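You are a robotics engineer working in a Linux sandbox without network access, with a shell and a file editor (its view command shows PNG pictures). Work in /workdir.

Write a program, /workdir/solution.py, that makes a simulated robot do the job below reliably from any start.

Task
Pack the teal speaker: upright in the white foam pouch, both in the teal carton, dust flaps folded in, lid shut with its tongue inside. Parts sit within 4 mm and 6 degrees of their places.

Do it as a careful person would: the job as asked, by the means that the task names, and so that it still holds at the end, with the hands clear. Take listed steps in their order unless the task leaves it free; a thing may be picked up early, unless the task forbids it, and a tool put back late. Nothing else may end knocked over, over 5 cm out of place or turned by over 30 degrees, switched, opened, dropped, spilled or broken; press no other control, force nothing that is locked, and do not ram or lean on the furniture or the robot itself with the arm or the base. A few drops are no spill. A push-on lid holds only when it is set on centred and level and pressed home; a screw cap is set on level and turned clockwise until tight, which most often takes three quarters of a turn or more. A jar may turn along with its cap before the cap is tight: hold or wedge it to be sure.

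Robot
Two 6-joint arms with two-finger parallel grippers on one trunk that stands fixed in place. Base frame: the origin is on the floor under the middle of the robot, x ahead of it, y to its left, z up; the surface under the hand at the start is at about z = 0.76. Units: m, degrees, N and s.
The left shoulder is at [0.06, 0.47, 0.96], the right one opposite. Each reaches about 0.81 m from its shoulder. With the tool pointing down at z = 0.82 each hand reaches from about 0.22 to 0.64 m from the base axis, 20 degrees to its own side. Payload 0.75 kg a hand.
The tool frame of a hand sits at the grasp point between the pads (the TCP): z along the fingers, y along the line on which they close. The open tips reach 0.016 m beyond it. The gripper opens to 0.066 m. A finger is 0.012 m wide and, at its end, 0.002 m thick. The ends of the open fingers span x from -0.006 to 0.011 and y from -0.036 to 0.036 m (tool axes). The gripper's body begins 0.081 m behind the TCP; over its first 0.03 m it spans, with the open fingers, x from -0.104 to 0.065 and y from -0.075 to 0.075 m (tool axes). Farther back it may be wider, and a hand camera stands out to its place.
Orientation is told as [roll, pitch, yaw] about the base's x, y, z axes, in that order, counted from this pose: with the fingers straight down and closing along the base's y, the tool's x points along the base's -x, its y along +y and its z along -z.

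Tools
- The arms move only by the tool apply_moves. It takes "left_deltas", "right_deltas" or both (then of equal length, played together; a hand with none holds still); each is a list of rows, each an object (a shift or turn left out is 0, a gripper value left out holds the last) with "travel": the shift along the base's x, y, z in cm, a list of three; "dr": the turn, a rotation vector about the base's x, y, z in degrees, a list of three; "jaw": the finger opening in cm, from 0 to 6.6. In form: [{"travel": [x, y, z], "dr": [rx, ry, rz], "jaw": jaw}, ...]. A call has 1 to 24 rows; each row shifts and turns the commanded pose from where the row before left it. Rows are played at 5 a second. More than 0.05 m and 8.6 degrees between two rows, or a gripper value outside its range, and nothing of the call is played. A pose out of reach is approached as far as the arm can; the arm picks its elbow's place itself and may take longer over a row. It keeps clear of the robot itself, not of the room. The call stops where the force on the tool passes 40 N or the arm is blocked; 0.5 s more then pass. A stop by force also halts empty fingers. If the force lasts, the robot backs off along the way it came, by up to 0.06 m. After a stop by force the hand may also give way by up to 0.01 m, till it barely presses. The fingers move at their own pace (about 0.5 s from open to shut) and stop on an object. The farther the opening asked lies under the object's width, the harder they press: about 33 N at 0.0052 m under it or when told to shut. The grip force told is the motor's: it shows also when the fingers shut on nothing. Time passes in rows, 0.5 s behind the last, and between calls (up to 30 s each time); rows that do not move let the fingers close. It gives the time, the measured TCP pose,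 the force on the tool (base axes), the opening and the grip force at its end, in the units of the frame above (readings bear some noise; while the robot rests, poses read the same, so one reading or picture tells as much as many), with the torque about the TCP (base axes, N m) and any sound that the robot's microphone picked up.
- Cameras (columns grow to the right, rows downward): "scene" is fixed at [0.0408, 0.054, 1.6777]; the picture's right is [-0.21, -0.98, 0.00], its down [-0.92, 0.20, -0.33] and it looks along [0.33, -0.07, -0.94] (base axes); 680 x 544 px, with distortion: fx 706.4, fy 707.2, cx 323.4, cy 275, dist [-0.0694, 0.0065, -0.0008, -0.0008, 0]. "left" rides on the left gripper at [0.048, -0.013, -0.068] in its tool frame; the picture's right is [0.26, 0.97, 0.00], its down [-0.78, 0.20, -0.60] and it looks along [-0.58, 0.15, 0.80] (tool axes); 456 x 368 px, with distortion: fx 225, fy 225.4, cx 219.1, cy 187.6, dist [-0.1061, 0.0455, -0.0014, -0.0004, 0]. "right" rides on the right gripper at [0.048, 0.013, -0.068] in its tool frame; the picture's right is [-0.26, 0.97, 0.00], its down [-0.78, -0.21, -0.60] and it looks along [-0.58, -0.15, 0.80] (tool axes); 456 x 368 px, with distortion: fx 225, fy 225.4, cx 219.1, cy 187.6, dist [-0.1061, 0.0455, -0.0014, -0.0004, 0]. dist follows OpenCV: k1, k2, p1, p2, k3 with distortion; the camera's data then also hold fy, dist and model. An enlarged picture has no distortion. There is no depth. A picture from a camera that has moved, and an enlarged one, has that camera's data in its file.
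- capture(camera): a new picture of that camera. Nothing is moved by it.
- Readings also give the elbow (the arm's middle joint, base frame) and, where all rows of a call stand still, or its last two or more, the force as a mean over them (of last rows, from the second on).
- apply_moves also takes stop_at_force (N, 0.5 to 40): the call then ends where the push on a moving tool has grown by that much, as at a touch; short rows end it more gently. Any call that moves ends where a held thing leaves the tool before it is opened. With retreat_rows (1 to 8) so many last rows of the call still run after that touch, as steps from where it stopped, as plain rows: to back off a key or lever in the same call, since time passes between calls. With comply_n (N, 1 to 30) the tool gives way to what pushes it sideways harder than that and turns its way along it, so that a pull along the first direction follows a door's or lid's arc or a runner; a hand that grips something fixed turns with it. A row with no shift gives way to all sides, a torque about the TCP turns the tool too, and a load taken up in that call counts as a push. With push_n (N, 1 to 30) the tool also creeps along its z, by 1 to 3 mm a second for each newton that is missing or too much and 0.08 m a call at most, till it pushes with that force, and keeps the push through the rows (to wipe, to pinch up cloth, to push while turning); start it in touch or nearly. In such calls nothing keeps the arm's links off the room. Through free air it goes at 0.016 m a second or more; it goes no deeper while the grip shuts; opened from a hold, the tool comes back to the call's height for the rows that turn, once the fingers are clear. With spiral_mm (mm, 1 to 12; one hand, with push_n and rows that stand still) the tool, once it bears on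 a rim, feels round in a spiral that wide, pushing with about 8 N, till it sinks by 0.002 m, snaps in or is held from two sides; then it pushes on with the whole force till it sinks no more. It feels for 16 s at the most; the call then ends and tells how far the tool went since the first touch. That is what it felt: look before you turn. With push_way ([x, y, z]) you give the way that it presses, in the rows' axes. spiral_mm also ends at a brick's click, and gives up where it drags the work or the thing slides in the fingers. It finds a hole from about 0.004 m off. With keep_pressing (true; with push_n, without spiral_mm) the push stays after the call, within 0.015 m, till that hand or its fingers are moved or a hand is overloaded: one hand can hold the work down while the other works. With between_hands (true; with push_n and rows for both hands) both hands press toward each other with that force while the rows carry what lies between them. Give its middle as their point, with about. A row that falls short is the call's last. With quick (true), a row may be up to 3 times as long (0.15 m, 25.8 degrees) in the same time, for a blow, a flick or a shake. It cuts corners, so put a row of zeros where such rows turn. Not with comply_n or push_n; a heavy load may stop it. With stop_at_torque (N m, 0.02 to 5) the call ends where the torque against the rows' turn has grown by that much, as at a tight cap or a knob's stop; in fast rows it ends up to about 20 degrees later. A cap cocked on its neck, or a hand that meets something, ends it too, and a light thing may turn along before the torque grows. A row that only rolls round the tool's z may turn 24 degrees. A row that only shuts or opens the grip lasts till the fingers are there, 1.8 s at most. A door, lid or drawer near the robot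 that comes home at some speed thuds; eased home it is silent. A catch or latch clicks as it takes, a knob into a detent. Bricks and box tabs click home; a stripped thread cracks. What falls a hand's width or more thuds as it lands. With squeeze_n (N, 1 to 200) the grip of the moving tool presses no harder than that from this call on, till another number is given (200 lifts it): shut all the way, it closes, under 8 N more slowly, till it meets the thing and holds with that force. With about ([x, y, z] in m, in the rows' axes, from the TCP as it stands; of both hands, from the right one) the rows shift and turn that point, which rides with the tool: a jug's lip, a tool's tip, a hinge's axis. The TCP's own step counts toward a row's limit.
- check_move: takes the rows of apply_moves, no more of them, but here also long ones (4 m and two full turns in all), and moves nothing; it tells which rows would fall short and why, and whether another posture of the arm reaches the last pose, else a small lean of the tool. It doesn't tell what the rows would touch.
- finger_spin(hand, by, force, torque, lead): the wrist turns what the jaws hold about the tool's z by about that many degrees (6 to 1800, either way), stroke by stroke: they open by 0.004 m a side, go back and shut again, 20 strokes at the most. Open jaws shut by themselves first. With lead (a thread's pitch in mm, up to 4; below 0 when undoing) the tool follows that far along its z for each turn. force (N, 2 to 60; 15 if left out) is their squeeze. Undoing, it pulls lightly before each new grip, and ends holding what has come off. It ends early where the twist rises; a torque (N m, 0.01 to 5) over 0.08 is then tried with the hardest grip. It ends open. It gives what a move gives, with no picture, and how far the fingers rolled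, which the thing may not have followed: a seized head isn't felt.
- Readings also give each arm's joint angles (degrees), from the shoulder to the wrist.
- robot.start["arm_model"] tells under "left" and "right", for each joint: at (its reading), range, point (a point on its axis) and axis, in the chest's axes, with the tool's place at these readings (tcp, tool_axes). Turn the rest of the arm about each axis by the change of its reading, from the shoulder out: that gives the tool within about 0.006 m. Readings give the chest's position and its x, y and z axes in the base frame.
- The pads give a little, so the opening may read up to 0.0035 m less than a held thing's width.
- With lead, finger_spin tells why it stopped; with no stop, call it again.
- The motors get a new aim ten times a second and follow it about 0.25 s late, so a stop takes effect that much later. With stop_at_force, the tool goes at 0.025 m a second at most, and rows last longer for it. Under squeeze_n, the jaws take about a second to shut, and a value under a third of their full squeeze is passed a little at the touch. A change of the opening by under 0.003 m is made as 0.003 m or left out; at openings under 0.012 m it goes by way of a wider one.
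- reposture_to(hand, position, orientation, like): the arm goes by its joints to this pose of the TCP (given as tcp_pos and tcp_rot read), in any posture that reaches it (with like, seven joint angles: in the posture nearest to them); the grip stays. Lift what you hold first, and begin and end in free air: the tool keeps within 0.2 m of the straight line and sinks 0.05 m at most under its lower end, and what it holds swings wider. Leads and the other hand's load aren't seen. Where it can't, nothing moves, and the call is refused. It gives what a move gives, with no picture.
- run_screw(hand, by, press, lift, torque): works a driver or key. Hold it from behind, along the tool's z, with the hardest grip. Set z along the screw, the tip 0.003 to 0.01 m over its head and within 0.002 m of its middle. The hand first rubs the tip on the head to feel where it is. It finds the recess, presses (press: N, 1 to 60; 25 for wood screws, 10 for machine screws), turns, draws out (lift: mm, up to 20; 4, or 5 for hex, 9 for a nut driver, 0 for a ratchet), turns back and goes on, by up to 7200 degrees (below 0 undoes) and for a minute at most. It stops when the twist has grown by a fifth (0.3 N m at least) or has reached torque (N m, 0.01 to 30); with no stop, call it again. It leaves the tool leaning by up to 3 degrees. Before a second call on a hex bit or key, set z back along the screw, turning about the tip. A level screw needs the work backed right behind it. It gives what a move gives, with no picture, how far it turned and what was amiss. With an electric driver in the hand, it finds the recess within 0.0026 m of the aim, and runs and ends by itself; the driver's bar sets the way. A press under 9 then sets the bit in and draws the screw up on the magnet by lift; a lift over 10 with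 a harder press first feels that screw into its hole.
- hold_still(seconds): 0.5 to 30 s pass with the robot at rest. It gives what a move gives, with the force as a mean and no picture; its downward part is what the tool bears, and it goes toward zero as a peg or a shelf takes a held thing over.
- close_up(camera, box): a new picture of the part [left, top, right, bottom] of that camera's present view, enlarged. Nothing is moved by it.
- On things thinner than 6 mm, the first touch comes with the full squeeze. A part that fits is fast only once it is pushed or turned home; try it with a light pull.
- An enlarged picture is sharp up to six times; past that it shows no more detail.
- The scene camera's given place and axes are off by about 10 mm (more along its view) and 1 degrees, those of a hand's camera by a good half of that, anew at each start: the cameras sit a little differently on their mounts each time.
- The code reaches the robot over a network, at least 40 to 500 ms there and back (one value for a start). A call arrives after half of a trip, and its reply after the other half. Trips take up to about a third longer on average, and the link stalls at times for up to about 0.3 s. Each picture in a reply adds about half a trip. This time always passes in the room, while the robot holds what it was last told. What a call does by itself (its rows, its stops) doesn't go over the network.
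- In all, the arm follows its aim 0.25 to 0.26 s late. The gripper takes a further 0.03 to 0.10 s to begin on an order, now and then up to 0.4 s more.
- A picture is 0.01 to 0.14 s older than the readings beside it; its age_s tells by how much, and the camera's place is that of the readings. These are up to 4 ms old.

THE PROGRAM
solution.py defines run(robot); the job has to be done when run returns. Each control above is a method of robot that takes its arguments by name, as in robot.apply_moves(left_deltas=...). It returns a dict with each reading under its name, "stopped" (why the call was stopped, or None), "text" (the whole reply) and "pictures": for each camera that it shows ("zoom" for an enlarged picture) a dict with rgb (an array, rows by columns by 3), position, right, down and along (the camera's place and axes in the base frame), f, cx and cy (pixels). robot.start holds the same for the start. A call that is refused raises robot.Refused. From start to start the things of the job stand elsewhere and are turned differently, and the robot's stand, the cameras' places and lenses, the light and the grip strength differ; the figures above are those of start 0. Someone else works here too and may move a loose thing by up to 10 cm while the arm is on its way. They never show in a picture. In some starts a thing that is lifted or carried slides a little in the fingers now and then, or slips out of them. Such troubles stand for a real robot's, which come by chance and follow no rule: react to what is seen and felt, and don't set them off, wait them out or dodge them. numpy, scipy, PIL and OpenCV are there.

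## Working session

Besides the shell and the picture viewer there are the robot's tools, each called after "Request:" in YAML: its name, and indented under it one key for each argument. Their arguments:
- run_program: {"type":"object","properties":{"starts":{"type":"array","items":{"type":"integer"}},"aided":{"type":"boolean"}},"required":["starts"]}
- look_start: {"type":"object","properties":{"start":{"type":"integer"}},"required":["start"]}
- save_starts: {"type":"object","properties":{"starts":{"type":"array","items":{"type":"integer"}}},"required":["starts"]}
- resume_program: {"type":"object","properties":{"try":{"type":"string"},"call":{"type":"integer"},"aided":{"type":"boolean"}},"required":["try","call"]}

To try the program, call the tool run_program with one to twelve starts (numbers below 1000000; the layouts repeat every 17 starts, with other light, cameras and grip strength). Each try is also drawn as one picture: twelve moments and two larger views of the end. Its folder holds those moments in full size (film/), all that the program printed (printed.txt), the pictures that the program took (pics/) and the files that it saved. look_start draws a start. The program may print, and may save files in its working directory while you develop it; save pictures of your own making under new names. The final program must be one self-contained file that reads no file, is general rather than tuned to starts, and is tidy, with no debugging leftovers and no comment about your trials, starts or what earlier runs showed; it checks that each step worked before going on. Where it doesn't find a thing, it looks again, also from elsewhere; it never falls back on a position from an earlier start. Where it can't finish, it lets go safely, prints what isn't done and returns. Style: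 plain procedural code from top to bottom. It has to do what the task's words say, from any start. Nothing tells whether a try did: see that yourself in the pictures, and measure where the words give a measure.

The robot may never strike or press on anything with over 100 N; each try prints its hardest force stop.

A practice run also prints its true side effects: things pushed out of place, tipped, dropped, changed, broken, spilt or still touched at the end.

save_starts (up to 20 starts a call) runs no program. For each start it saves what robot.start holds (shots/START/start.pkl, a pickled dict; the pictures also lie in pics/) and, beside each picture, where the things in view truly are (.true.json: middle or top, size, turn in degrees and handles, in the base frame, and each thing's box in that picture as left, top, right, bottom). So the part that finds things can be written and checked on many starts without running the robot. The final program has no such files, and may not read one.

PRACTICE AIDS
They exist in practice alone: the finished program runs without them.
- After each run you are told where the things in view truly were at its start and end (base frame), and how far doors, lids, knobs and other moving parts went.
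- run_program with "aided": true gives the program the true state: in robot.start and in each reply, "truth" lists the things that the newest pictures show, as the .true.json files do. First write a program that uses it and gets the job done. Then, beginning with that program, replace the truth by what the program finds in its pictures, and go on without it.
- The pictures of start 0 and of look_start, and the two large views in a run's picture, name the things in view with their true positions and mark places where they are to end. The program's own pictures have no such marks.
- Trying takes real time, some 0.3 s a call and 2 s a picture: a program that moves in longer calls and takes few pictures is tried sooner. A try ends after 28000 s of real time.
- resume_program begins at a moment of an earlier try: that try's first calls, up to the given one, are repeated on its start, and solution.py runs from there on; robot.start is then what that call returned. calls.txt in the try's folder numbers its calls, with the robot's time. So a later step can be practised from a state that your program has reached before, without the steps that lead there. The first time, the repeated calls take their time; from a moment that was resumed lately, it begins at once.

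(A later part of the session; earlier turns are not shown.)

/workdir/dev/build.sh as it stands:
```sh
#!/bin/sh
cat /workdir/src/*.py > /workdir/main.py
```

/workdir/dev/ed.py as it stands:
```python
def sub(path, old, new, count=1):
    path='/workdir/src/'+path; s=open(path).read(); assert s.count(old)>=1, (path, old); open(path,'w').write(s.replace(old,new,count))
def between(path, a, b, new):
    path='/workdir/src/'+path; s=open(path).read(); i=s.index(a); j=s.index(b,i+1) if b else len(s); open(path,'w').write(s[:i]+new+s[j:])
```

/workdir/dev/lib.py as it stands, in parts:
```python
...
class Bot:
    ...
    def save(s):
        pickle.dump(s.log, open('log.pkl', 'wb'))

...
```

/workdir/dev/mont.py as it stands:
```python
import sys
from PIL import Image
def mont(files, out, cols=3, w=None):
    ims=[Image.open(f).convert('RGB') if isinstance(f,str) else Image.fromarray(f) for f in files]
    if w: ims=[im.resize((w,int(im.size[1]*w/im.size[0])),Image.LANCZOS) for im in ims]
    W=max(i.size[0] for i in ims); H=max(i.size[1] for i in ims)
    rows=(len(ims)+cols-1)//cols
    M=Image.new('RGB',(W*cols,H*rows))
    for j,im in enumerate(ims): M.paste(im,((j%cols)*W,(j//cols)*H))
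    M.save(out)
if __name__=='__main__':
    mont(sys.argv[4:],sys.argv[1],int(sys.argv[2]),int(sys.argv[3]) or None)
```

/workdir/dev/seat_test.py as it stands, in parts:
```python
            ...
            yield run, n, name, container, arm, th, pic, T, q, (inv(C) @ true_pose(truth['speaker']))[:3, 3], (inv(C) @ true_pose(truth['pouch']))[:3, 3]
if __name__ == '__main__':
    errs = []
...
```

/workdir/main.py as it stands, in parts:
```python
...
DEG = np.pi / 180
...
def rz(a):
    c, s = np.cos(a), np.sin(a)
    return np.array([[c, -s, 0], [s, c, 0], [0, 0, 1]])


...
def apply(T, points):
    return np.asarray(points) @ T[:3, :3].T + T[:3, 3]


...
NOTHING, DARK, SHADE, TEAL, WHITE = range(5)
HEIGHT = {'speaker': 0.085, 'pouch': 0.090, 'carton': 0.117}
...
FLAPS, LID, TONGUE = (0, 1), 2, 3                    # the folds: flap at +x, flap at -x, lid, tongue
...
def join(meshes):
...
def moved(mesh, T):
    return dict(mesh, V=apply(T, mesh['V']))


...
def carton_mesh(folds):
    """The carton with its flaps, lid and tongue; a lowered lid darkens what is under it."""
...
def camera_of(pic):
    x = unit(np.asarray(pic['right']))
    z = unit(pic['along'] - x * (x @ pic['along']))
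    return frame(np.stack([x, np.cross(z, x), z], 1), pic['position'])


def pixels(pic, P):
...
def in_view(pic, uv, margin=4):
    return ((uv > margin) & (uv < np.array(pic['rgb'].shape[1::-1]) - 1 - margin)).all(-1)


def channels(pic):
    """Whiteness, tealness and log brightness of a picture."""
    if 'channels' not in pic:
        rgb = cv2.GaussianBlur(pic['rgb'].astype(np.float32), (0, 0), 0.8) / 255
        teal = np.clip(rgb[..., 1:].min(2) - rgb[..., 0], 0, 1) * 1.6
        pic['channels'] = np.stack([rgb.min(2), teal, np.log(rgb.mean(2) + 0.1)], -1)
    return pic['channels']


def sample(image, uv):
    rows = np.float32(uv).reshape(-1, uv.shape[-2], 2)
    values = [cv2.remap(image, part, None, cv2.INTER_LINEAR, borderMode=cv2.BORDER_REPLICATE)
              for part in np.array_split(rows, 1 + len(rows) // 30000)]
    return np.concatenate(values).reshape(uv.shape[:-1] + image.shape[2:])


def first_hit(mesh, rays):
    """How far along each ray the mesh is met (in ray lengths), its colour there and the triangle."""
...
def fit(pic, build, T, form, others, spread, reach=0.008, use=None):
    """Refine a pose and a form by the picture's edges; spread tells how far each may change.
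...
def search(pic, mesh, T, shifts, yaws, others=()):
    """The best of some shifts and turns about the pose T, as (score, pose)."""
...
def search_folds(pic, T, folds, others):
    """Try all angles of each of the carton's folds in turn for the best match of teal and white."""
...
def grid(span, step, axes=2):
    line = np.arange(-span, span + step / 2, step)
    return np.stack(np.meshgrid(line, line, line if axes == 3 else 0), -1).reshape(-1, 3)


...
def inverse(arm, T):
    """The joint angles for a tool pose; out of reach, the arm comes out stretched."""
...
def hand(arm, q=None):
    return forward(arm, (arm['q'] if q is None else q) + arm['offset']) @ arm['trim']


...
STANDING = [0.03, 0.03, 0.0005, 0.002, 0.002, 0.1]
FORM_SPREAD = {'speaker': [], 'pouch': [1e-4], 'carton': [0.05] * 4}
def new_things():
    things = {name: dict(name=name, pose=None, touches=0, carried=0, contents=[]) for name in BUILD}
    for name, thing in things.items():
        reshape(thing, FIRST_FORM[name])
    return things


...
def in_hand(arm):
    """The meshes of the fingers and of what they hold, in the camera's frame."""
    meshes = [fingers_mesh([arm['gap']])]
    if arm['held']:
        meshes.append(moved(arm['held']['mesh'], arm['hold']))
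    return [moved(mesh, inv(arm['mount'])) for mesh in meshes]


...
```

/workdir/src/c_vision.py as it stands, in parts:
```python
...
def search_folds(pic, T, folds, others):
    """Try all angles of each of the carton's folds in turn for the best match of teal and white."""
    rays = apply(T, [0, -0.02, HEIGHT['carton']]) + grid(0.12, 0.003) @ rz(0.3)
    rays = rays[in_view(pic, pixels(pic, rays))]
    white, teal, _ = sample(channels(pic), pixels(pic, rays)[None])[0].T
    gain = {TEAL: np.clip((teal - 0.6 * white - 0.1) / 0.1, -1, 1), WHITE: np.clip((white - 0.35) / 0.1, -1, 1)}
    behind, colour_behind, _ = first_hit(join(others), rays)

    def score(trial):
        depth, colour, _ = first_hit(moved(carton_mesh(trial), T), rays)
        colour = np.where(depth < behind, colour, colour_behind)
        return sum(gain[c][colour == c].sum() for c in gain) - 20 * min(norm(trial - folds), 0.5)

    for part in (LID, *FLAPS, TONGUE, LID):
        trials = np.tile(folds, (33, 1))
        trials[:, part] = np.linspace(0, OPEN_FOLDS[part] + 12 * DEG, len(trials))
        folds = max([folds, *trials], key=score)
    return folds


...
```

View /tmp/m.png

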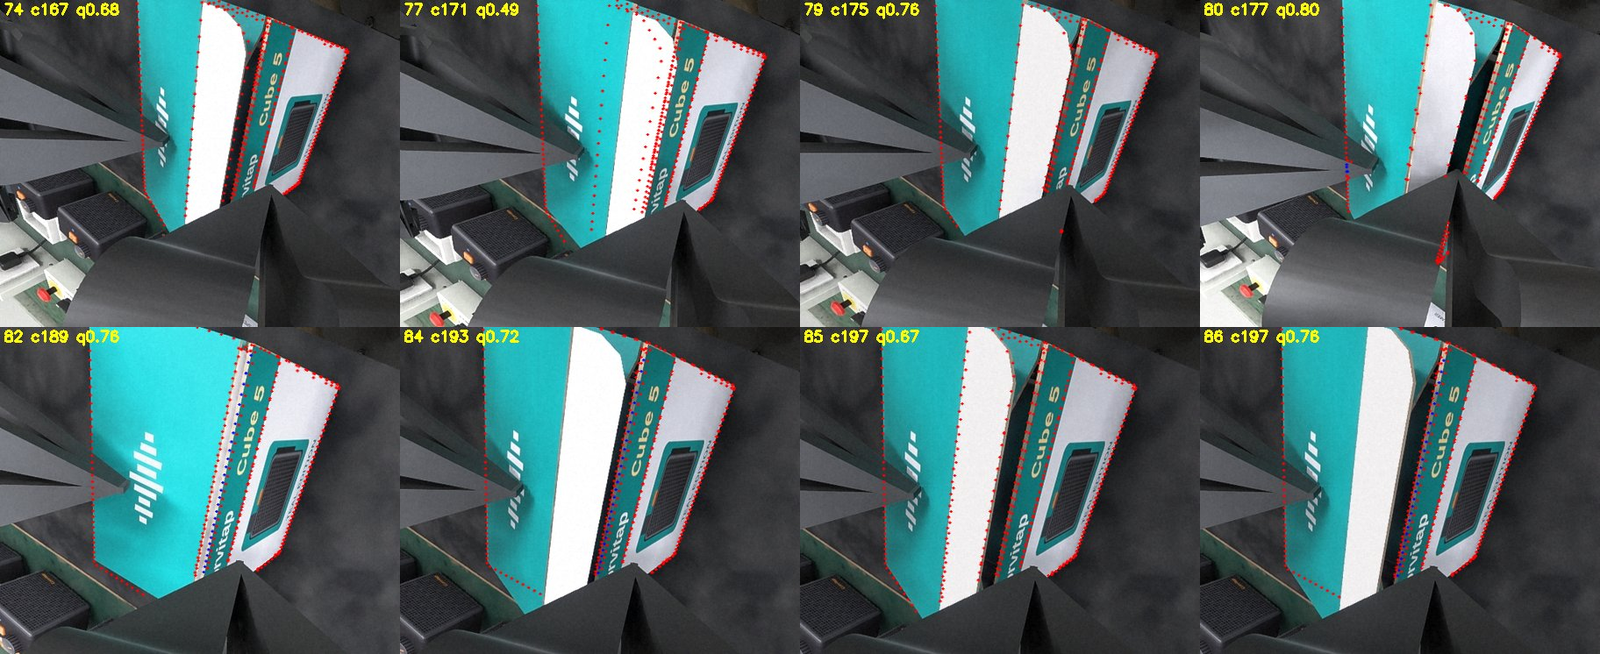

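```bash
cd /workdir && for s in 17 18 19 30; do echo "== $s"; grep -E "nudge \[0.  0.  4.5|push -6|CK ease_off|watch lid" runs/052_start$s/dbg.txt | sed -E 's/car \[.*f- [-0-9.]* //; s/pou \[.*//; s/ +/ /g' | awk '/push -6/{p=1} p{print} /watch/{p=0}' | cut -c1-90; done
```

```text
== 17
[177] push -6.0 tips [ 1.4 16. 124.8] F [-2.4, -2.9, 4.6]
[179] nudge [0. 0. 4.5] z 125.1 lid 0.0 tongue 87.8
[180] nudge [0. 0. 4.5] z 125.1 lid 0.0 tongue 87.8
[181] nudge [0. 0. 4.5] z 126.3 lid 0.0 tongue 87.8
[182] nudge [0. 0. 4.5] z 129.5 lid 0.0 tongue 87.8
[182] CK ease_off lid 0.0 
[185] watch lid 1.1 tips [ -0.8 65.2 150.7]
== 18
[195] push -6.0 tips [ 0. 16.7 124.8] F [-4.3, -5.6, 4.6]
[197] nudge [0. 0. 4.5] z 126.5 lid 1.0 tongue 88.8
[198] nudge [0. 0. 4.5] z 127.1 lid 1.0 tongue 88.8
[199] nudge [0. 0. 4.5] z 130.3 lid 1.0 tongue 88.8
[199] CK ease_off lid 1.0 
[202] watch lid 2.6 tips [ -0.3 64.8 149.9]
[203] push -6.0 tips [ -0.2 17.1 124.8] F [3.5, 2.3, 6.1]
[206] watch lid 1.7 tips [ 0.1 65. 150.4]
== 19
[208] push -6.0 tips [ 1.9 16. 125.2] F [-2.5, -4.0, 5.3]
[210] nudge [0. 0. 4.5] z 125.7 lid -0.0 tongue 87.8
[211] nudge [0. 0. 4.5] z 125.6 lid -0.0 tongue 87.8
[212] nudge [0. 0. 4.5] z 126.4 lid 0.0 tongue 87.8
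[213] nudge [0. 0. 4.5] z 130.6 lid 0.0 tongue 87.8
[213] CK ease_off lid 0.0 
[216] watch lid 1.4 tips [ 0.1 64.8 149.2]
== 30
[191] push -6.0 tips [ 2.7 17.3 127.6] F [1.1, -0.6, 5.1]
[193] nudge [0. 0. 4.5] z 130.9 lid 2.5 tongue 90.1
[193] CK ease_off lid 2.5 
[196] watch lid 19.8 tips [ -0.3 64.9 151.8]
[197] push -6.0 tips [ 2.2 17.7 127.4] F [-2.3, -3.2, 6.2]
[200] watch lid 20.4 tips [ -0.4 66.4 152.3]
[211] push -6.0 tips [ 2.4 17.3 127.4] F [3.7, 3.7, 5.6]
[213] nudge [0. 0. 4.5] z 130.6 lid 2.9 tongue 90.4
[213] CK ease_off lid 2.9 
[216] watch lid 21.3 tips [ -0.5 63.1 150.5]
[217] push -6.0 tips [ 2. 16.9 127.5] F [-3.4, -5.1, 5.9]
[220] watch lid 20.8 tips [ -0.8 63.7 150.9]
[243] push -6.0 tips [ 1.6 17.6 127.7] F [-2.9, -5.4, 6.7]
[245] nudge [0. 0. 4.5] z 130.8 lid 4.6 tongue 91.6
[245] CK ease_off lid 4.6 
[248] watch lid 10.9 tips [ -1.5 64.3 148.3]
[249] push -6.0 tips [ 3.7 17.1 127.7] F [2.3, 4.0, 5.1]
[252] watch lid 20.3 tips [ -1.4 64.8 149. ]
[253] push -6.0 tips [ 1.7 17.2 127.5] F [-3.1, -4.8, 7.1]
[256] watch lid 20.1 tips [ -1. 66.2 149.5]
[268] push -6.0 tips [ 3.3 17.8 127.5] F [3.3, 3.5, 4.8]
[270] nudge [0. 0. 4.5] z 131.5 lid 2.7 tongue 90.3
[270] CK ease_off lid 2.7 
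[273] watch lid 20.9 tips [ -2.4 60.6 151.7]
[274] push -6.0 tips [ 2.1 17.6 127.5] F [-6.1, -8.5, 7.1]
[277] watch lid 20.8 tips [ -2. 60.9 152. ]
[286] push -6.0 tips [ 3.6 18.2 127.6] F [-6.6, -9.0, 5.4]
[288] nudge [0. 0. 4.5] z 131.4 lid 5.0 tongue 91.9
[289] nudge [0. 0. 4.5] z 130.9 lid 4.7 tongue 91.7
[290] nudge [0. 0. 4.5] z 131.3 lid 4.7 tongue 91.7
[291] nudge [0. 0. 4.5] z 134.0 lid 4.7 tongue 91.7
[291] CK ease_off lid 4.7 
[294] watch lid 5.7 tips [ -0.6 64.3 151. ]
[295] push -6.0 tips [ 1.6 18.1 127.6] F [-2.1, -3.9, 5.4]
[298] watch lid 18.6 tips [ -0.4 65.8 151.9]
[299] push -6.0 tips [ 1.5 17.1 127.7] F [-5.9, -8.4, 7.0]
[302] watch lid 20.8 tips [ -0.4 66.1 152.2]
[338] push -6.0 tips [ 2.1 16.4 126.4] F [0.2, -2.0, 5.2]
```

```bash
cd /workdir && cat dev/tuck_an.py | head -40; cat dev/seat_test.py | head -30; awk '{n=substr($1,2)+0} n>=179 && n<=196' runs/052_start30/dbg.txt | sed -E 's/change \[[^]]*\] tilt \[[^]]*\] vs truth \[[^]]*\]//; s/pou \[[^]]*\] [-0-9.]* t[0-9]* spe \[[^]]*\] [-0-9.]* t[0-9]*//' | cut -c1-170
```

```text
import re, sys, glob, numpy as np
for f in sorted(sum((glob.glob('/workdir/runs/%s*/dbg.txt' % a) for a in sys.argv[1:]), [])):
    out, last = [], None
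    for l in open(f):
        m = re.search(r' look l carton .* lid (-?[\d.]+) tongue (-?[\d.]+)', l)
        if m: last = float(m[1]), float(m[2]); folds = re.search(r'folds \[([^]]*)\]', l)[1].split()
        w = re.search(r'watch lid (-?[\d.]+) tips \[([^]]*)\]', l)
        if w and last:
            a, t = last; x, y, z = map(float, w[2].split())
            if y < 40 and a > 14 and 60 < t < 109:
                ty = -34 + 66.7*np.cos(np.radians(a)) + 16*np.sin(np.radians(a+90-t)) + .75
                tz = 118 + 66.7*np.sin(np.radians(a)) - 16*np.cos(np.radians(a+90-t))
                out.append('%.0f/%.0f(%.0f) dy%+.1f up%.1f' % (a, t, float(folds[3]), ty-y, tz-z))
    print(f.split('/')[-2], ' | '.join(out))
import sys, glob, re, json, pickle, os; sys.path.insert(0, '/workdir')
import numpy as np, cv2
from PIL import Image
from main import *
np.set_printoptions(precision=2, suppress=True, linewidth=200)
def load(run, n):
    calls = [int(l.split()[0]) for l in open(f'/workdir/runs/{run}/calls.txt') if 'close_up' in l]
    f = sorted(glob.glob(f'/workdir/runs/{run}/pics/*_zoom.json'))[calls.index(n)][:-5]
    pic = json.load(open(f + '.json')); pic['rgb'] = np.array(Image.open(f + '.png').convert('RGB'))
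    return {k: np.array(v) if isinstance(v, list) else v for k, v in pic.items()}
def true_pose(t): return frame(rz(t['yaw']*DEG), [*t['centre'][:2], t['centre'][2]-t['size'][2]/2])
def cases():
    for f in sorted(glob.glob('/workdir/runs/0[345]*/dbg.txt')):
        run = f.split('/')[-2]
        if run[:3] not in sys.argv[1:]: continue
        for l in open(f):
            m = re.match(r'\[(\d+)\] SEAT (\w+)', l)
            if not m: continue
            n, name = int(m[1]), m[2]; container = 'pouch' if name == 'speaker' else 'carton'
            cks = sorted(int(c.split('_')[-1][:-4]) for c in glob.glob(f'/workdir/runs/{run}/ck_*.pkl'))
            k = min(c for c in cks if c >= n)
            if k - n > 5: continue
            arms, things, bench, truth = pickle.load(open(f'/workdir/runs/{run}/ck_{k}.pkl', 'rb'))
            pic = load(run, n)
            arm = min(arms, key=lambda a: norm(hand(a)[:3, 3] - pic['position'])) if k == n else arms[0]
            arm['q'] = inverse(arm, camera_of(pic) @ inv(arm['given'])); arm['gap'] = 0.066
            view = hand(arm) @ arm['mount']; th = things[container]
            T = search(pic, th['mesh'], inv(view) @ th['pose'], grid(0.02, 0.002), [0], in_hand(arm))[1]
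            T, form, q = fit(pic, BUILD[container], T, th['form'], in_hand(arm), FREE + FORM_SPREAD[container], 0.008)
            C = true_pose(truth[container])
[179] CK lower_lid car [386, 141, 819] 7.0 t0 f+ 8.1 f- 8.1 lid 44.2  tongue 36.9 IN [-1.9  1.2  4.   0. ] [-1.1 -0.9  4.   0. ] t=310.1 real=1065
[180]   follow miss [ 1.3  0.8 -0.7] elbow 57 car [386, 141, 819] 7.0 t0 lid 21.4 tongue 37.2
[180]   push 26.0 tips [  1.3   7.6 142.9] F [-8.3, -10.5, 1.4]
[182] look l carton fit 86 q0.74  folds [ 5.   5.  21.5 41.1] f+ 3.7 f- 3.7 lid 21.1 tongue 37.5
[182]   watch lid 21.5 tips [ -0.   64.7 141.8]
[184]   settle [-0.7  1.6 -1.1] [-0.2 -0.3 -0.3] turn [ 0.1 -0.2 -0. ] elbow 113
[185] look l carton fit 87 q0.78  folds [ 9.   5.  21.5 41.1] f+ 3.7 f- 3.7 lid 21.2 tongue 37.6
[185]   watch lid 21.5 tips [  0.1  52.1 134.9]
[186]   ! apply_moves None heard: thud
[186]   follow miss [ 0.7  1.5 -1.6] elbow 111 car [386, 141, 819] 7.0 t0 lid 21.7 tongue 97.4
[187] look l carton fit 88 q0.78  folds [13.5  4.5 21.9 99.5] f+ 3.8 f- 3.8 lid 21.7 tongue 97.5
[187]   watch lid 21.9 tips [ -0.2  33.4 121.4]
[188]   follow miss [2.  0.9 0.3] elbow 56 car [386, 141, 819] 7.0 t0 lid 6.9 tongue 110.0
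[188]   push 12.1 tips [  2.1  12.5 133.3] F [-6.8, -10.8, 2.6]
[189] look l carton fit 89 q0.83  folds [ 13.5   4.5   7.7 100.2] f+ 1.6 f- 1.6 lid 6.9 tongue 110.0
[189]   watch lid 7.7 tips [ -0.1  33.7 120.7]
[190] CK tuck_tongue car [386, 141, 819] 7.0 t0 f+ 1.5 f- 1.5 lid 5.9  tongue 92.5 IN [-0.8  2.1  4.   1. ] [ 0.  0.  4. -1.] t=328.6 real=1166
[191]   ! apply_moves None heard: thud, thud
[191]   follow miss [2.3 3.4 9.6] elbow 55 car [386, 141, 819] 7.0 t0 lid -0.0 tongue 87.8
[191]   push -6.0 tips [  2.7  17.3 127.6] F [1.1, -0.6, 5.1]
[193]   nudge [0.  0.  4.5] z 130.9 lid 2.5 tongue 90.1
[193] CK ease_off car [386, 141, 819] 7.0 t0 f+ 1.0 f- 1.0 lid 2.5  tongue 90.1 IN [-0.8  2.1  4.   1. ] [ 0.  0.  4. -1.] t=336.8 real=1198
[194]   ! apply_moves None heard: thud
[194]   follow miss [-0.5  1.9 -2.4] elbow 57 car [386, 141, 819] 7.0 t0 lid 18.6 tongue 58.0
[194]   push 26.0 tips [ -0.2   8.9 141.1] F [8.9, 10.8, -3.7]
[196] look l carton fit 91 q0.57  folds [ 9.   4.5 19.8 66.4] f+ 3.4 f- 3.4 lid 19.3 tongue 57.8
[196]   watch lid 19.8 tips [ -0.3  64.9 151.8]
```

```bash
cd /workdir && cat > dev/form_test.py <<'EOF'
"""Offline test of the carton's fold reading on saved looks. usage: form_test.py RUNPREFIX..."""
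import sys, glob, re, json, pickle, os; sys.path.insert(0, '/workdir')
import numpy as np, cv2
from PIL import Image
from main import *
np.set_printoptions(precision=1, suppress=True, linewidth=200)
def load(run, n):
    calls = [int(l.split()[0]) for l in open(f'/workdir/runs/{run}/calls.txt') if 'close_up' in l]
    f = sorted(glob.glob(f'/workdir/runs/{run}/pics/*_zoom.json'))[calls.index(n)][:-5]
    pic = json.load(open(f + '.json')); pic['rgb'] = np.array(Image.open(f + '.png').convert('RGB'))
    return {k: np.array(v) if isinstance(v, list) else v for k, v in pic.items()}
def cases(prefixes):
    for f in sorted(sum((glob.glob('/workdir/runs/%s*/dbg.txt' % a) for a in prefixes), [])):
        run = f.split('/')[-2]
        cks = sorted(int(c.split('_')[-1][:-4]) for c in glob.glob(f'/workdir/runs/{run}/ck_*.pkl'))
        lines = open(f).read().split('\n')
        for i, l in enumerate(lines):
            m = re.match(r'\[(\d+)\] look (\w) carton .*folds \[([^]]*)\] f\+ (\S+) f- (\S+) lid (\S+) tongue (\S+)', l)
            if not m: continue
            n = int(m[1]); true = np.array([float(m[k]) for k in range(4, 8)])
            if true[0] > 120: continue
            k = max(c for c in cks if c <= n)
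            arms, things, bench, truth = pickle.load(open(f'/workdir/runs/{run}/ck_{k}.pkl', 'rb'))
            if len(things) > 1: continue
            watch = 'watch' in lines[i+1]
            arm = arms[m[2] == 'r']; pic = load(run, n)
            arm['q'] = inverse(arm, camera_of(pic) @ inv(arm['given'])); arm['gap'] = 0.0005 if watch else 0.066
            yield run, n, watch, arm, things['carton'], pic, true * DEG, np.array(m[3].split(), float)
if __name__ == '__main__':
    out = []
    for run, n, watch, arm, th, pic, true, seen in cases(sys.argv[1:]):
        view = hand(arm) @ arm['mount']; others = in_hand(arm)
        T = search(pic, carton_mesh(true), inv(view) @ th['pose'], grid(0.02, 0.002), np.linspace(-3, 3, 5) * DEG, others)[1]
        out.append(dict(run=run, n=n, watch=watch, pic=pic, T=T, true=true, seen=seen, others=others, contents=th['contents']))
        pic.pop('channels', None)
    pickle.dump(out, open('/tmp/forms.pkl', 'wb')); print(len(out))
EOF
time python3 dev/form_test.py 042 052
```

```text
136
real	0m9.483s
user	0m8.323s
sys	0m0.802s
```

```bash
cd /workdir && cat > dev/form_eval.py <<'EOF'
import sys, pickle, time; sys.path.insert(0, '/workdir')
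from main import *
np.set_printoptions(precision=0, suppress=True, linewidth=200)
def colour(pic, T, folds, others):
    rays = apply(T, [0, -0.02, HEIGHT['carton']]) + grid(0.12, 0.003) @ rz(0.3)
    rays = rays[in_view(pic, pixels(pic, rays))]
    white, teal, _ = sample(channels(pic), pixels(pic, rays)[None])[0].T
    gain = {TEAL: np.clip((teal - 0.6 * white - 0.1) / 0.1, -1, 1), WHITE: np.clip((white - 0.35) / 0.1, -1, 1)}
    behind, colour_behind, _ = first_hit(join(others), rays)
    depth, colour, _ = first_hit(moved(carton_mesh(folds), T), rays)
    colour = np.where(depth < behind, colour, colour_behind)
    return sum(gain[c][colour == c].sum() for c in gain)
cases = pickle.load(open('/tmp/forms.pkl', 'rb'))[int(sys.argv[1])::2]
res = []
for c in cases:
    pic, true = c['pic'], c['true']
    spread = [0.01, 0.01, 0.003, 0.01, 0.01, 0.05] if c['watch'] else STANDING
    exps = [true + np.array([3, -3, 3, -4]) * DEG]
    if c['watch']: exps += [np.array([2, 2, 0, 88]) * DEG if true[2] > 12 * DEG else np.array([4, 4, 22, 36]) * DEG]
    else: exps += [np.array([42, 42, 141, 100]) * DEG if true[2] < 120 * DEG else np.array([132, 42, 141, 100]) * DEG]
    for k, e in enumerate(exps):
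        T = search(pic, carton_mesh(e), c['T'], grid(0.006, 0.002), np.linspace(-1, 1, 7) * 1.8 * DEG, c['others'])[1]
        found = search_folds(pic, T, e, c['others'] + [moved(m, T) for m in c['contents']])
        row = []
        for f in (found, e):
            U, g, q = fit(pic, carton_mesh, T, f, c['others'], spread + FORM_SPREAD['carton'], 0.006)
            row.append((g / DEG, q, colour(pic, U, g, c['others'] + [moved(m, U) for m in c['contents']])))
        res.append((c['run'], c['n'], c['watch'], k, true / DEG, found / DEG, row))
    pic.pop('channels')
pickle.dump(res, open('/tmp/res%s.pkl' % sys.argv[1], 'wb'))
EOF
export OMP_NUM_THREADS=1; time (python3 dev/form_eval.py 0 & python3 dev/form_eval.py 1; wait)
cat > /tmp/an.py <<'EOF'
import pickle, numpy as np
np.set_printoptions(precision=0, suppress=True, linewidth=200)
res = sorted(pickle.load(open('/tmp/res0.pkl','rb')) + pickle.load(open('/tmp/res1.pkl','rb')), key=lambda r: r[:2])
def bad(g, true, watch): return abs(g[2]-true[2]) > (3 if true[2] < 50 else 8) or (true[2] > 75 and np.abs(g[:2]-true[:2]).max() > 20)
for run, n, watch, k, true, found, row in res:
    b = [bad(g, true, watch) for g, q, s in row]
    if b[0] or (b[1] and (row[1][1] > row[0][1] or row[1][2] > row[0][2] - 30)) and k == 0:
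        print(run[4:], n, 'W' if watch else 'A', k, true, '|', *[f"{g} q{q:.2f} s{s:.0f} {'BAD' if x else ''} |" for (g, q, s), x in zip(row, b)])
for w in (0, 100, 300, 1000, 1e6):
    print(w, sum(bad(max(row, key=lambda e: e[2] + w * e[1])[0], true, watch) for run, n, watch, k, true, found, row in res), len(res))
EOF
python3 /tmp/an.py
```

```text
start13 188 A 0 [ 39.  40. 142. 100.] | [ 42. 144. 143.  52.] q0.76 s1674 BAD | [ 44.  39. 144.  96.] q0.82 s1657  |
start13 188 A 1 [ 39.  40. 142. 100.] | [ 41. 144. 144. 100.] q0.70 s1662 BAD | [132.  42. 144. 100.] q0.84 s1292 BAD |
start13 197 A 0 [ 40.  36. 142. 100.] | [ 41. 144. 144.  96.] q0.69 s1603 BAD | [ 44.  37. 144.  96.] q0.85 s1601  |
start13 206 A 0 [ 40.  35. 142. 100.] | [ 42. 144. 144.  96.] q0.75 s1606 BAD | [ 44.  35. 144.  96.] q0.87 s1598  |
start13 206 A 1 [ 40.  35. 142. 100.] | [ 42. 144. 143.  53.] q0.75 s1615 BAD | [132.  38. 144. 100.] q0.86 s1219 BAD |
start13 223 A 0 [ 41.  36. 100.  36.] | [ 44. 144.  99.  38.] q0.66 s1160 BAD | [44. 33. 99. 32.] q0.78 s1038  |
start13 223 A 1 [ 41.  36. 100.  36.] | [ 42. 144.  99.  42.] q0.71 s1171 BAD | [ 42.  42. 141. 100.] q0.50 s-122 BAD |
start14 154 A 0 [41. 39. 97. 34.] | [ 44. 144.  96.  30.] q0.69 s1174 BAD | [44. 36. 96. 30.] q0.76 s1014  |
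start14 154 A 1 [41. 39. 97. 34.] | [ 42. 144.  96.  29.] q0.73 s1176 BAD | [ 42.  42. 141. 100.] q0.39 s-30 BAD |
start30 171 A 0 [40. 40. 99. 36.] | [ 44. 144.  97.  18.] q0.69 s1200 BAD | [44. 37. 97. 32.] q0.76 s1062  |
start30 171 A 1 [40. 40. 99. 36.] | [ 42. 144.  97.  14.] q0.65 s1189 BAD | [ 42.  42. 141. 100.] q0.41 s-1 BAD |
start30 316 A 1 [ 5.  5. 30. 24.] | [ 42. 144.  72.  79.] q0.73 s1121 BAD | [ 42.  42. 140. 100.] q0.43 s194 BAD |
start32 145 A 0 [ 41.  38. 142. 100.] | [ 43. 144. 143.  95.] q0.81 s1724 BAD | [ 43.  40. 143.  96.] q0.96 s1678  |
start32 145 A 1 [ 41.  38. 142. 100.] | [ 42. 144. 143. 100.] q0.81 s1725 BAD | [132.  41. 143. 100.] q0.81 s1247 BAD |
start32 156 A 0 [ 41.  39. 101.  36.] | [ 44. 144. 100.  37.] q0.78 s1211 BAD | [ 44.  36. 100.  32.] q0.83 s1056  |
start32 156 A 1 [ 41.  39. 101.  36.] | [ 42. 144. 100.  37.] q0.76 s1233 BAD | [ 42.  42. 140. 100.] q0.39 s76 BAD |
0 16 272
100 14 272
300 14 272
1000 12 272
1000000.0 22 272
real	1m6.206s
user	2m6.934s
sys	0m2.166s
```

```bash
cd /workdir && cat > /tmp/v.py <<'EOF'
import sys, pickle; sys.path.insert(0, '/workdir')
from main import *
from PIL import Image
cs = pickle.load(open('/tmp/forms.pkl', 'rb'))
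ims = []
for c in cs:
    if (c['run'][4:], c['n']) in (('start32', 156), ('start13', 197), ('start14', 154), ('start30', 316)):
        pic = c['pic']; ch = channels(pic); white, teal = ch[..., 0], ch[..., 1]
        g = np.stack([np.clip((white - 0.35) / 0.1, -1, 1), np.clip((teal - 0.6 * white - 0.1) / 0.1, -1, 1), 0 * white - 1], -1)
        Image.fromarray(pic['rgb']).save(f'/tmp/a{len(ims)}.png'); Image.fromarray(np.uint8((g + 1) * 127)).save(f'/tmp/b{len(ims)}.png'); ims.append(1)
EOF
python3 /tmp/v.py; python3 dev/mont.py /tmp/m.png 4 380 /tmp/a[0-3].png /tmp/b[0-3].png
```

```text
(no output)
```

View /tmp/m.png

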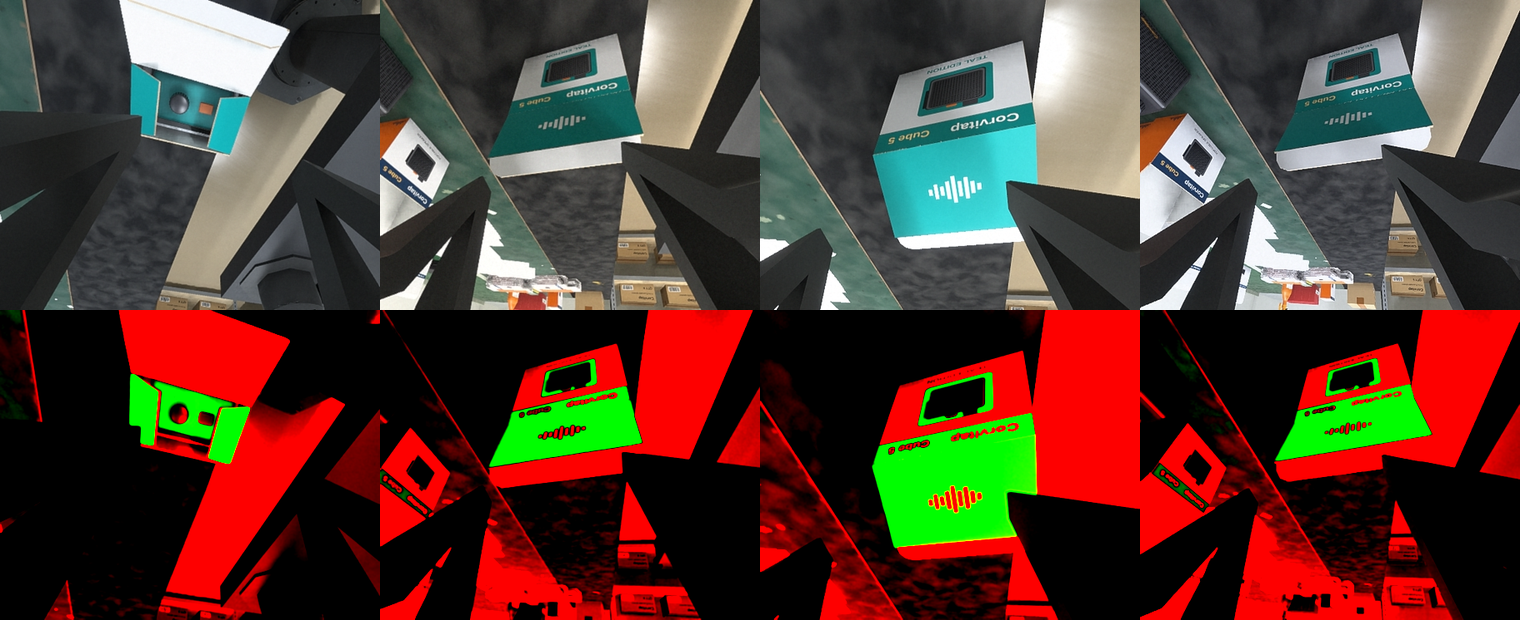

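```bash
cd /workdir && python3 - <<'EOF'
import sys; sys.path.insert(0, 'dev')
from ed import *
sub('c_vision.py', '''    """Try all angles of each of the carton's folds in turn for the best match of teal and white."""''',
'''    """Try all angles of each of the carton's folds in turn for the best match of teal and white.

    White does not speak for a dust flap, as the pale floor may lie behind it.
    """''')
sub('c_vision.py', '''    gain = {TEAL: np.clip((teal - 0.6 * white - 0.1) / 0.1, -1, 1), WHITE: np.clip((white - 0.35) / 0.1, -1, 1)}
''', '''    teal, white = np.clip((teal - 0.6 * white - 0.1) / 0.1, -1, 1), np.clip((white - 0.35) / 0.1, -1, 1)
''')
sub('c_vision.py', '''        return sum(gain[c][colour == c].sum() for c in gain) - 20 * min(norm(trial - folds), 0.5)
''', '''        gain = np.minimum(white, 0 if part in FLAPS else 1)[colour == WHITE].sum() + teal[colour == TEAL].sum()
        return gain - 20 * min(norm(trial - folds), 0.5)
''')
EOF
sh dev/build.sh; export OMP_NUM_THREADS=1; (python3 dev/form_eval.py 0 & python3 dev/form_eval.py 1; wait); python3 /tmp/an.py
```

```text
start30 316 A 1 [ 5.  5. 30. 24.] | [42. 89. 72. 79.] q0.80 s966 BAD | [ 42.  42. 140. 100.] q0.43 s194 BAD |
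0 1 272
100 1 272
300 1 272
1000 1 272
1000000.0 16 272
```

```bash
cd /workdir && grep -l "left the tool" runs/*/dbg.txt; for r in 032_start0 032_start5 034_start9; do echo "== $r"; grep -B7 -A3 "! apply_moves.*left the tool" runs/$r/dbg.txt | grep -vE "settle|FAIL" | sed -E 's/f\+ [-0-9.]* f- [-0-9.]* //; s/tongue [0-9.]*//; s/real=.*//' | cut -c1-190; done
```

```text
runs/029_start5/dbg.txt
runs/032_start0/dbg.txt
runs/032_start5/dbg.txt
runs/034_start9/dbg.txt
== 032_start0
[78] CK pick car [386, 155, 819] -56.0 t0 lid 140.1 pou [435, -40, 826] 176.0 t1 spe [439, -40, 833] -4.0 t1  t=159.4 
[81]   hold fit 49 q0.99 gap 0.0564 change [-0.3  0.4 -6.3  0.1 -0.7 -0.2] tips [ 0.1  0.2 88.3]
[81] look l carton fit 50 q0.88 change [-1.3 -1.1 -0.1 -0. ] tilt [0. 0.] vs truth [ 1.8 -1.6 -0.2]
[83]   hold fit 51 q1.00 gap 0.0564 change [-0.  -0.  -0.  -0.1  0.1  0. ] tips [ 0.1  0.2 88.4]
[83] look l carton fit 52 q0.95 change [ 1.5  3.6 -0.   0.1] tilt [-0. -0.] vs truth [ 5.7 -1.  -0.2]
[85]   lower True [-0.9 -0.1 -1.3]
[86]   ! apply_moves stopped in row 8 (left hand): the held thing left the tool; the commanded pose is now the measured one stopped in row 8 (left hand): the held thing left the tool; the co
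--
[94] look l carton fit 69 q0.95 change [-1.6 -0.1 -0.1 -1.3] tilt [-0.5  0. ] vs truth [ 2.5 -2.7 -0.1] folds [131.1 131.5 136.3  66.5] lid 141.2 
[96] look l carton fit 70 q0.97 change [0.2 0.7 0.3 0.1] tilt [ 0. -0.] vs truth [ 3.3 -2.5  0.2] folds [131.1 131.6 136.5  66.5] lid 141.2 
[98]   lower True [-1.  -0.4  0.1]
[99]   jaw 0 {'squeeze_n': 25} 0.0007 17.5
[100] CK pick car [387, 157, 834] -57.0 t1 lid 141.3 pou [389, 155, 824] -60.0 t1 spe [387, 158, 831] 119.0 t1  t=214.4 
[101]   ! apply_moves stopped in row 9 (left hand): the held thing left the tool; the commanded pose is now the measured one stopped in row 9 (left hand): the held thing left the tool; the c
[104]   jaw 0.014 {} 0.0139 0.1
== 032_start5
[77] look l pouch fit 52 q1.00 change [-0.2  0.2 -0.   0. ] tilt [-0.1 -0.1] vs truth [-11.8  -2.9  -0.1]
[79] look l pouch fit 53 q1.00 change [-0.1  0.  -0.4 -0. ] tilt [0. 0.] vs truth [-11.7  -3.   -0.5]
[83]   lower True [-0.9  1.8 -0.5]
[86]   jaw 0 {'squeeze_n': 25} 0.0566 22.4
[87] CK pick car [398, 143, 819] 32.0 t0 lid 140.1 pou [342, -60, 817] -60.0 t1 spe [342, -60, 824] -60.0 t1  t=179.4 
[88]   ! apply_moves stopped in row 6 (left hand): the held thing left the tool; the commanded pose is now the measured one stopped in row 6 (left hand): the held thing left the tool; the co
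[90]   jaw 0.014 {} 0.014 0.0
== 034_start9
[25] look r speaker fit 29 q0.94 change [-0.6  1.3 -1.1 -0.1] tilt [0. 0.] vs truth [-8.2  1.8 -1.4]
[27]   lower True [ 0.  -0.1 -0.1]
[28]   jaw 0 {'squeeze_n': 25} 0.0515 23.0 pou [405, -138, 805] 91.0 t0 spe [296, -77, 808] -166.0 t0
[29] CK pick car [438, 75, 819] 129.0 t0 lid 140.1 pou [405, -138, 805] 91.0 t0 spe [295, -80, 826] -166.0 t1  t=50.7 
[29]   side view firmness 3.6
[30]   ! apply_moves stopped in row 8 (right hand): the held thing left the tool; the commanded pose is now the measured one heard: thud | stopped in row 8 (right hand): the held thing left 
[33]   jaw 0.014 {} 0.014 0.0 pou [405, -138, 805] 91.0 t0 spe [251, -86, 808] -166.0 t0
```

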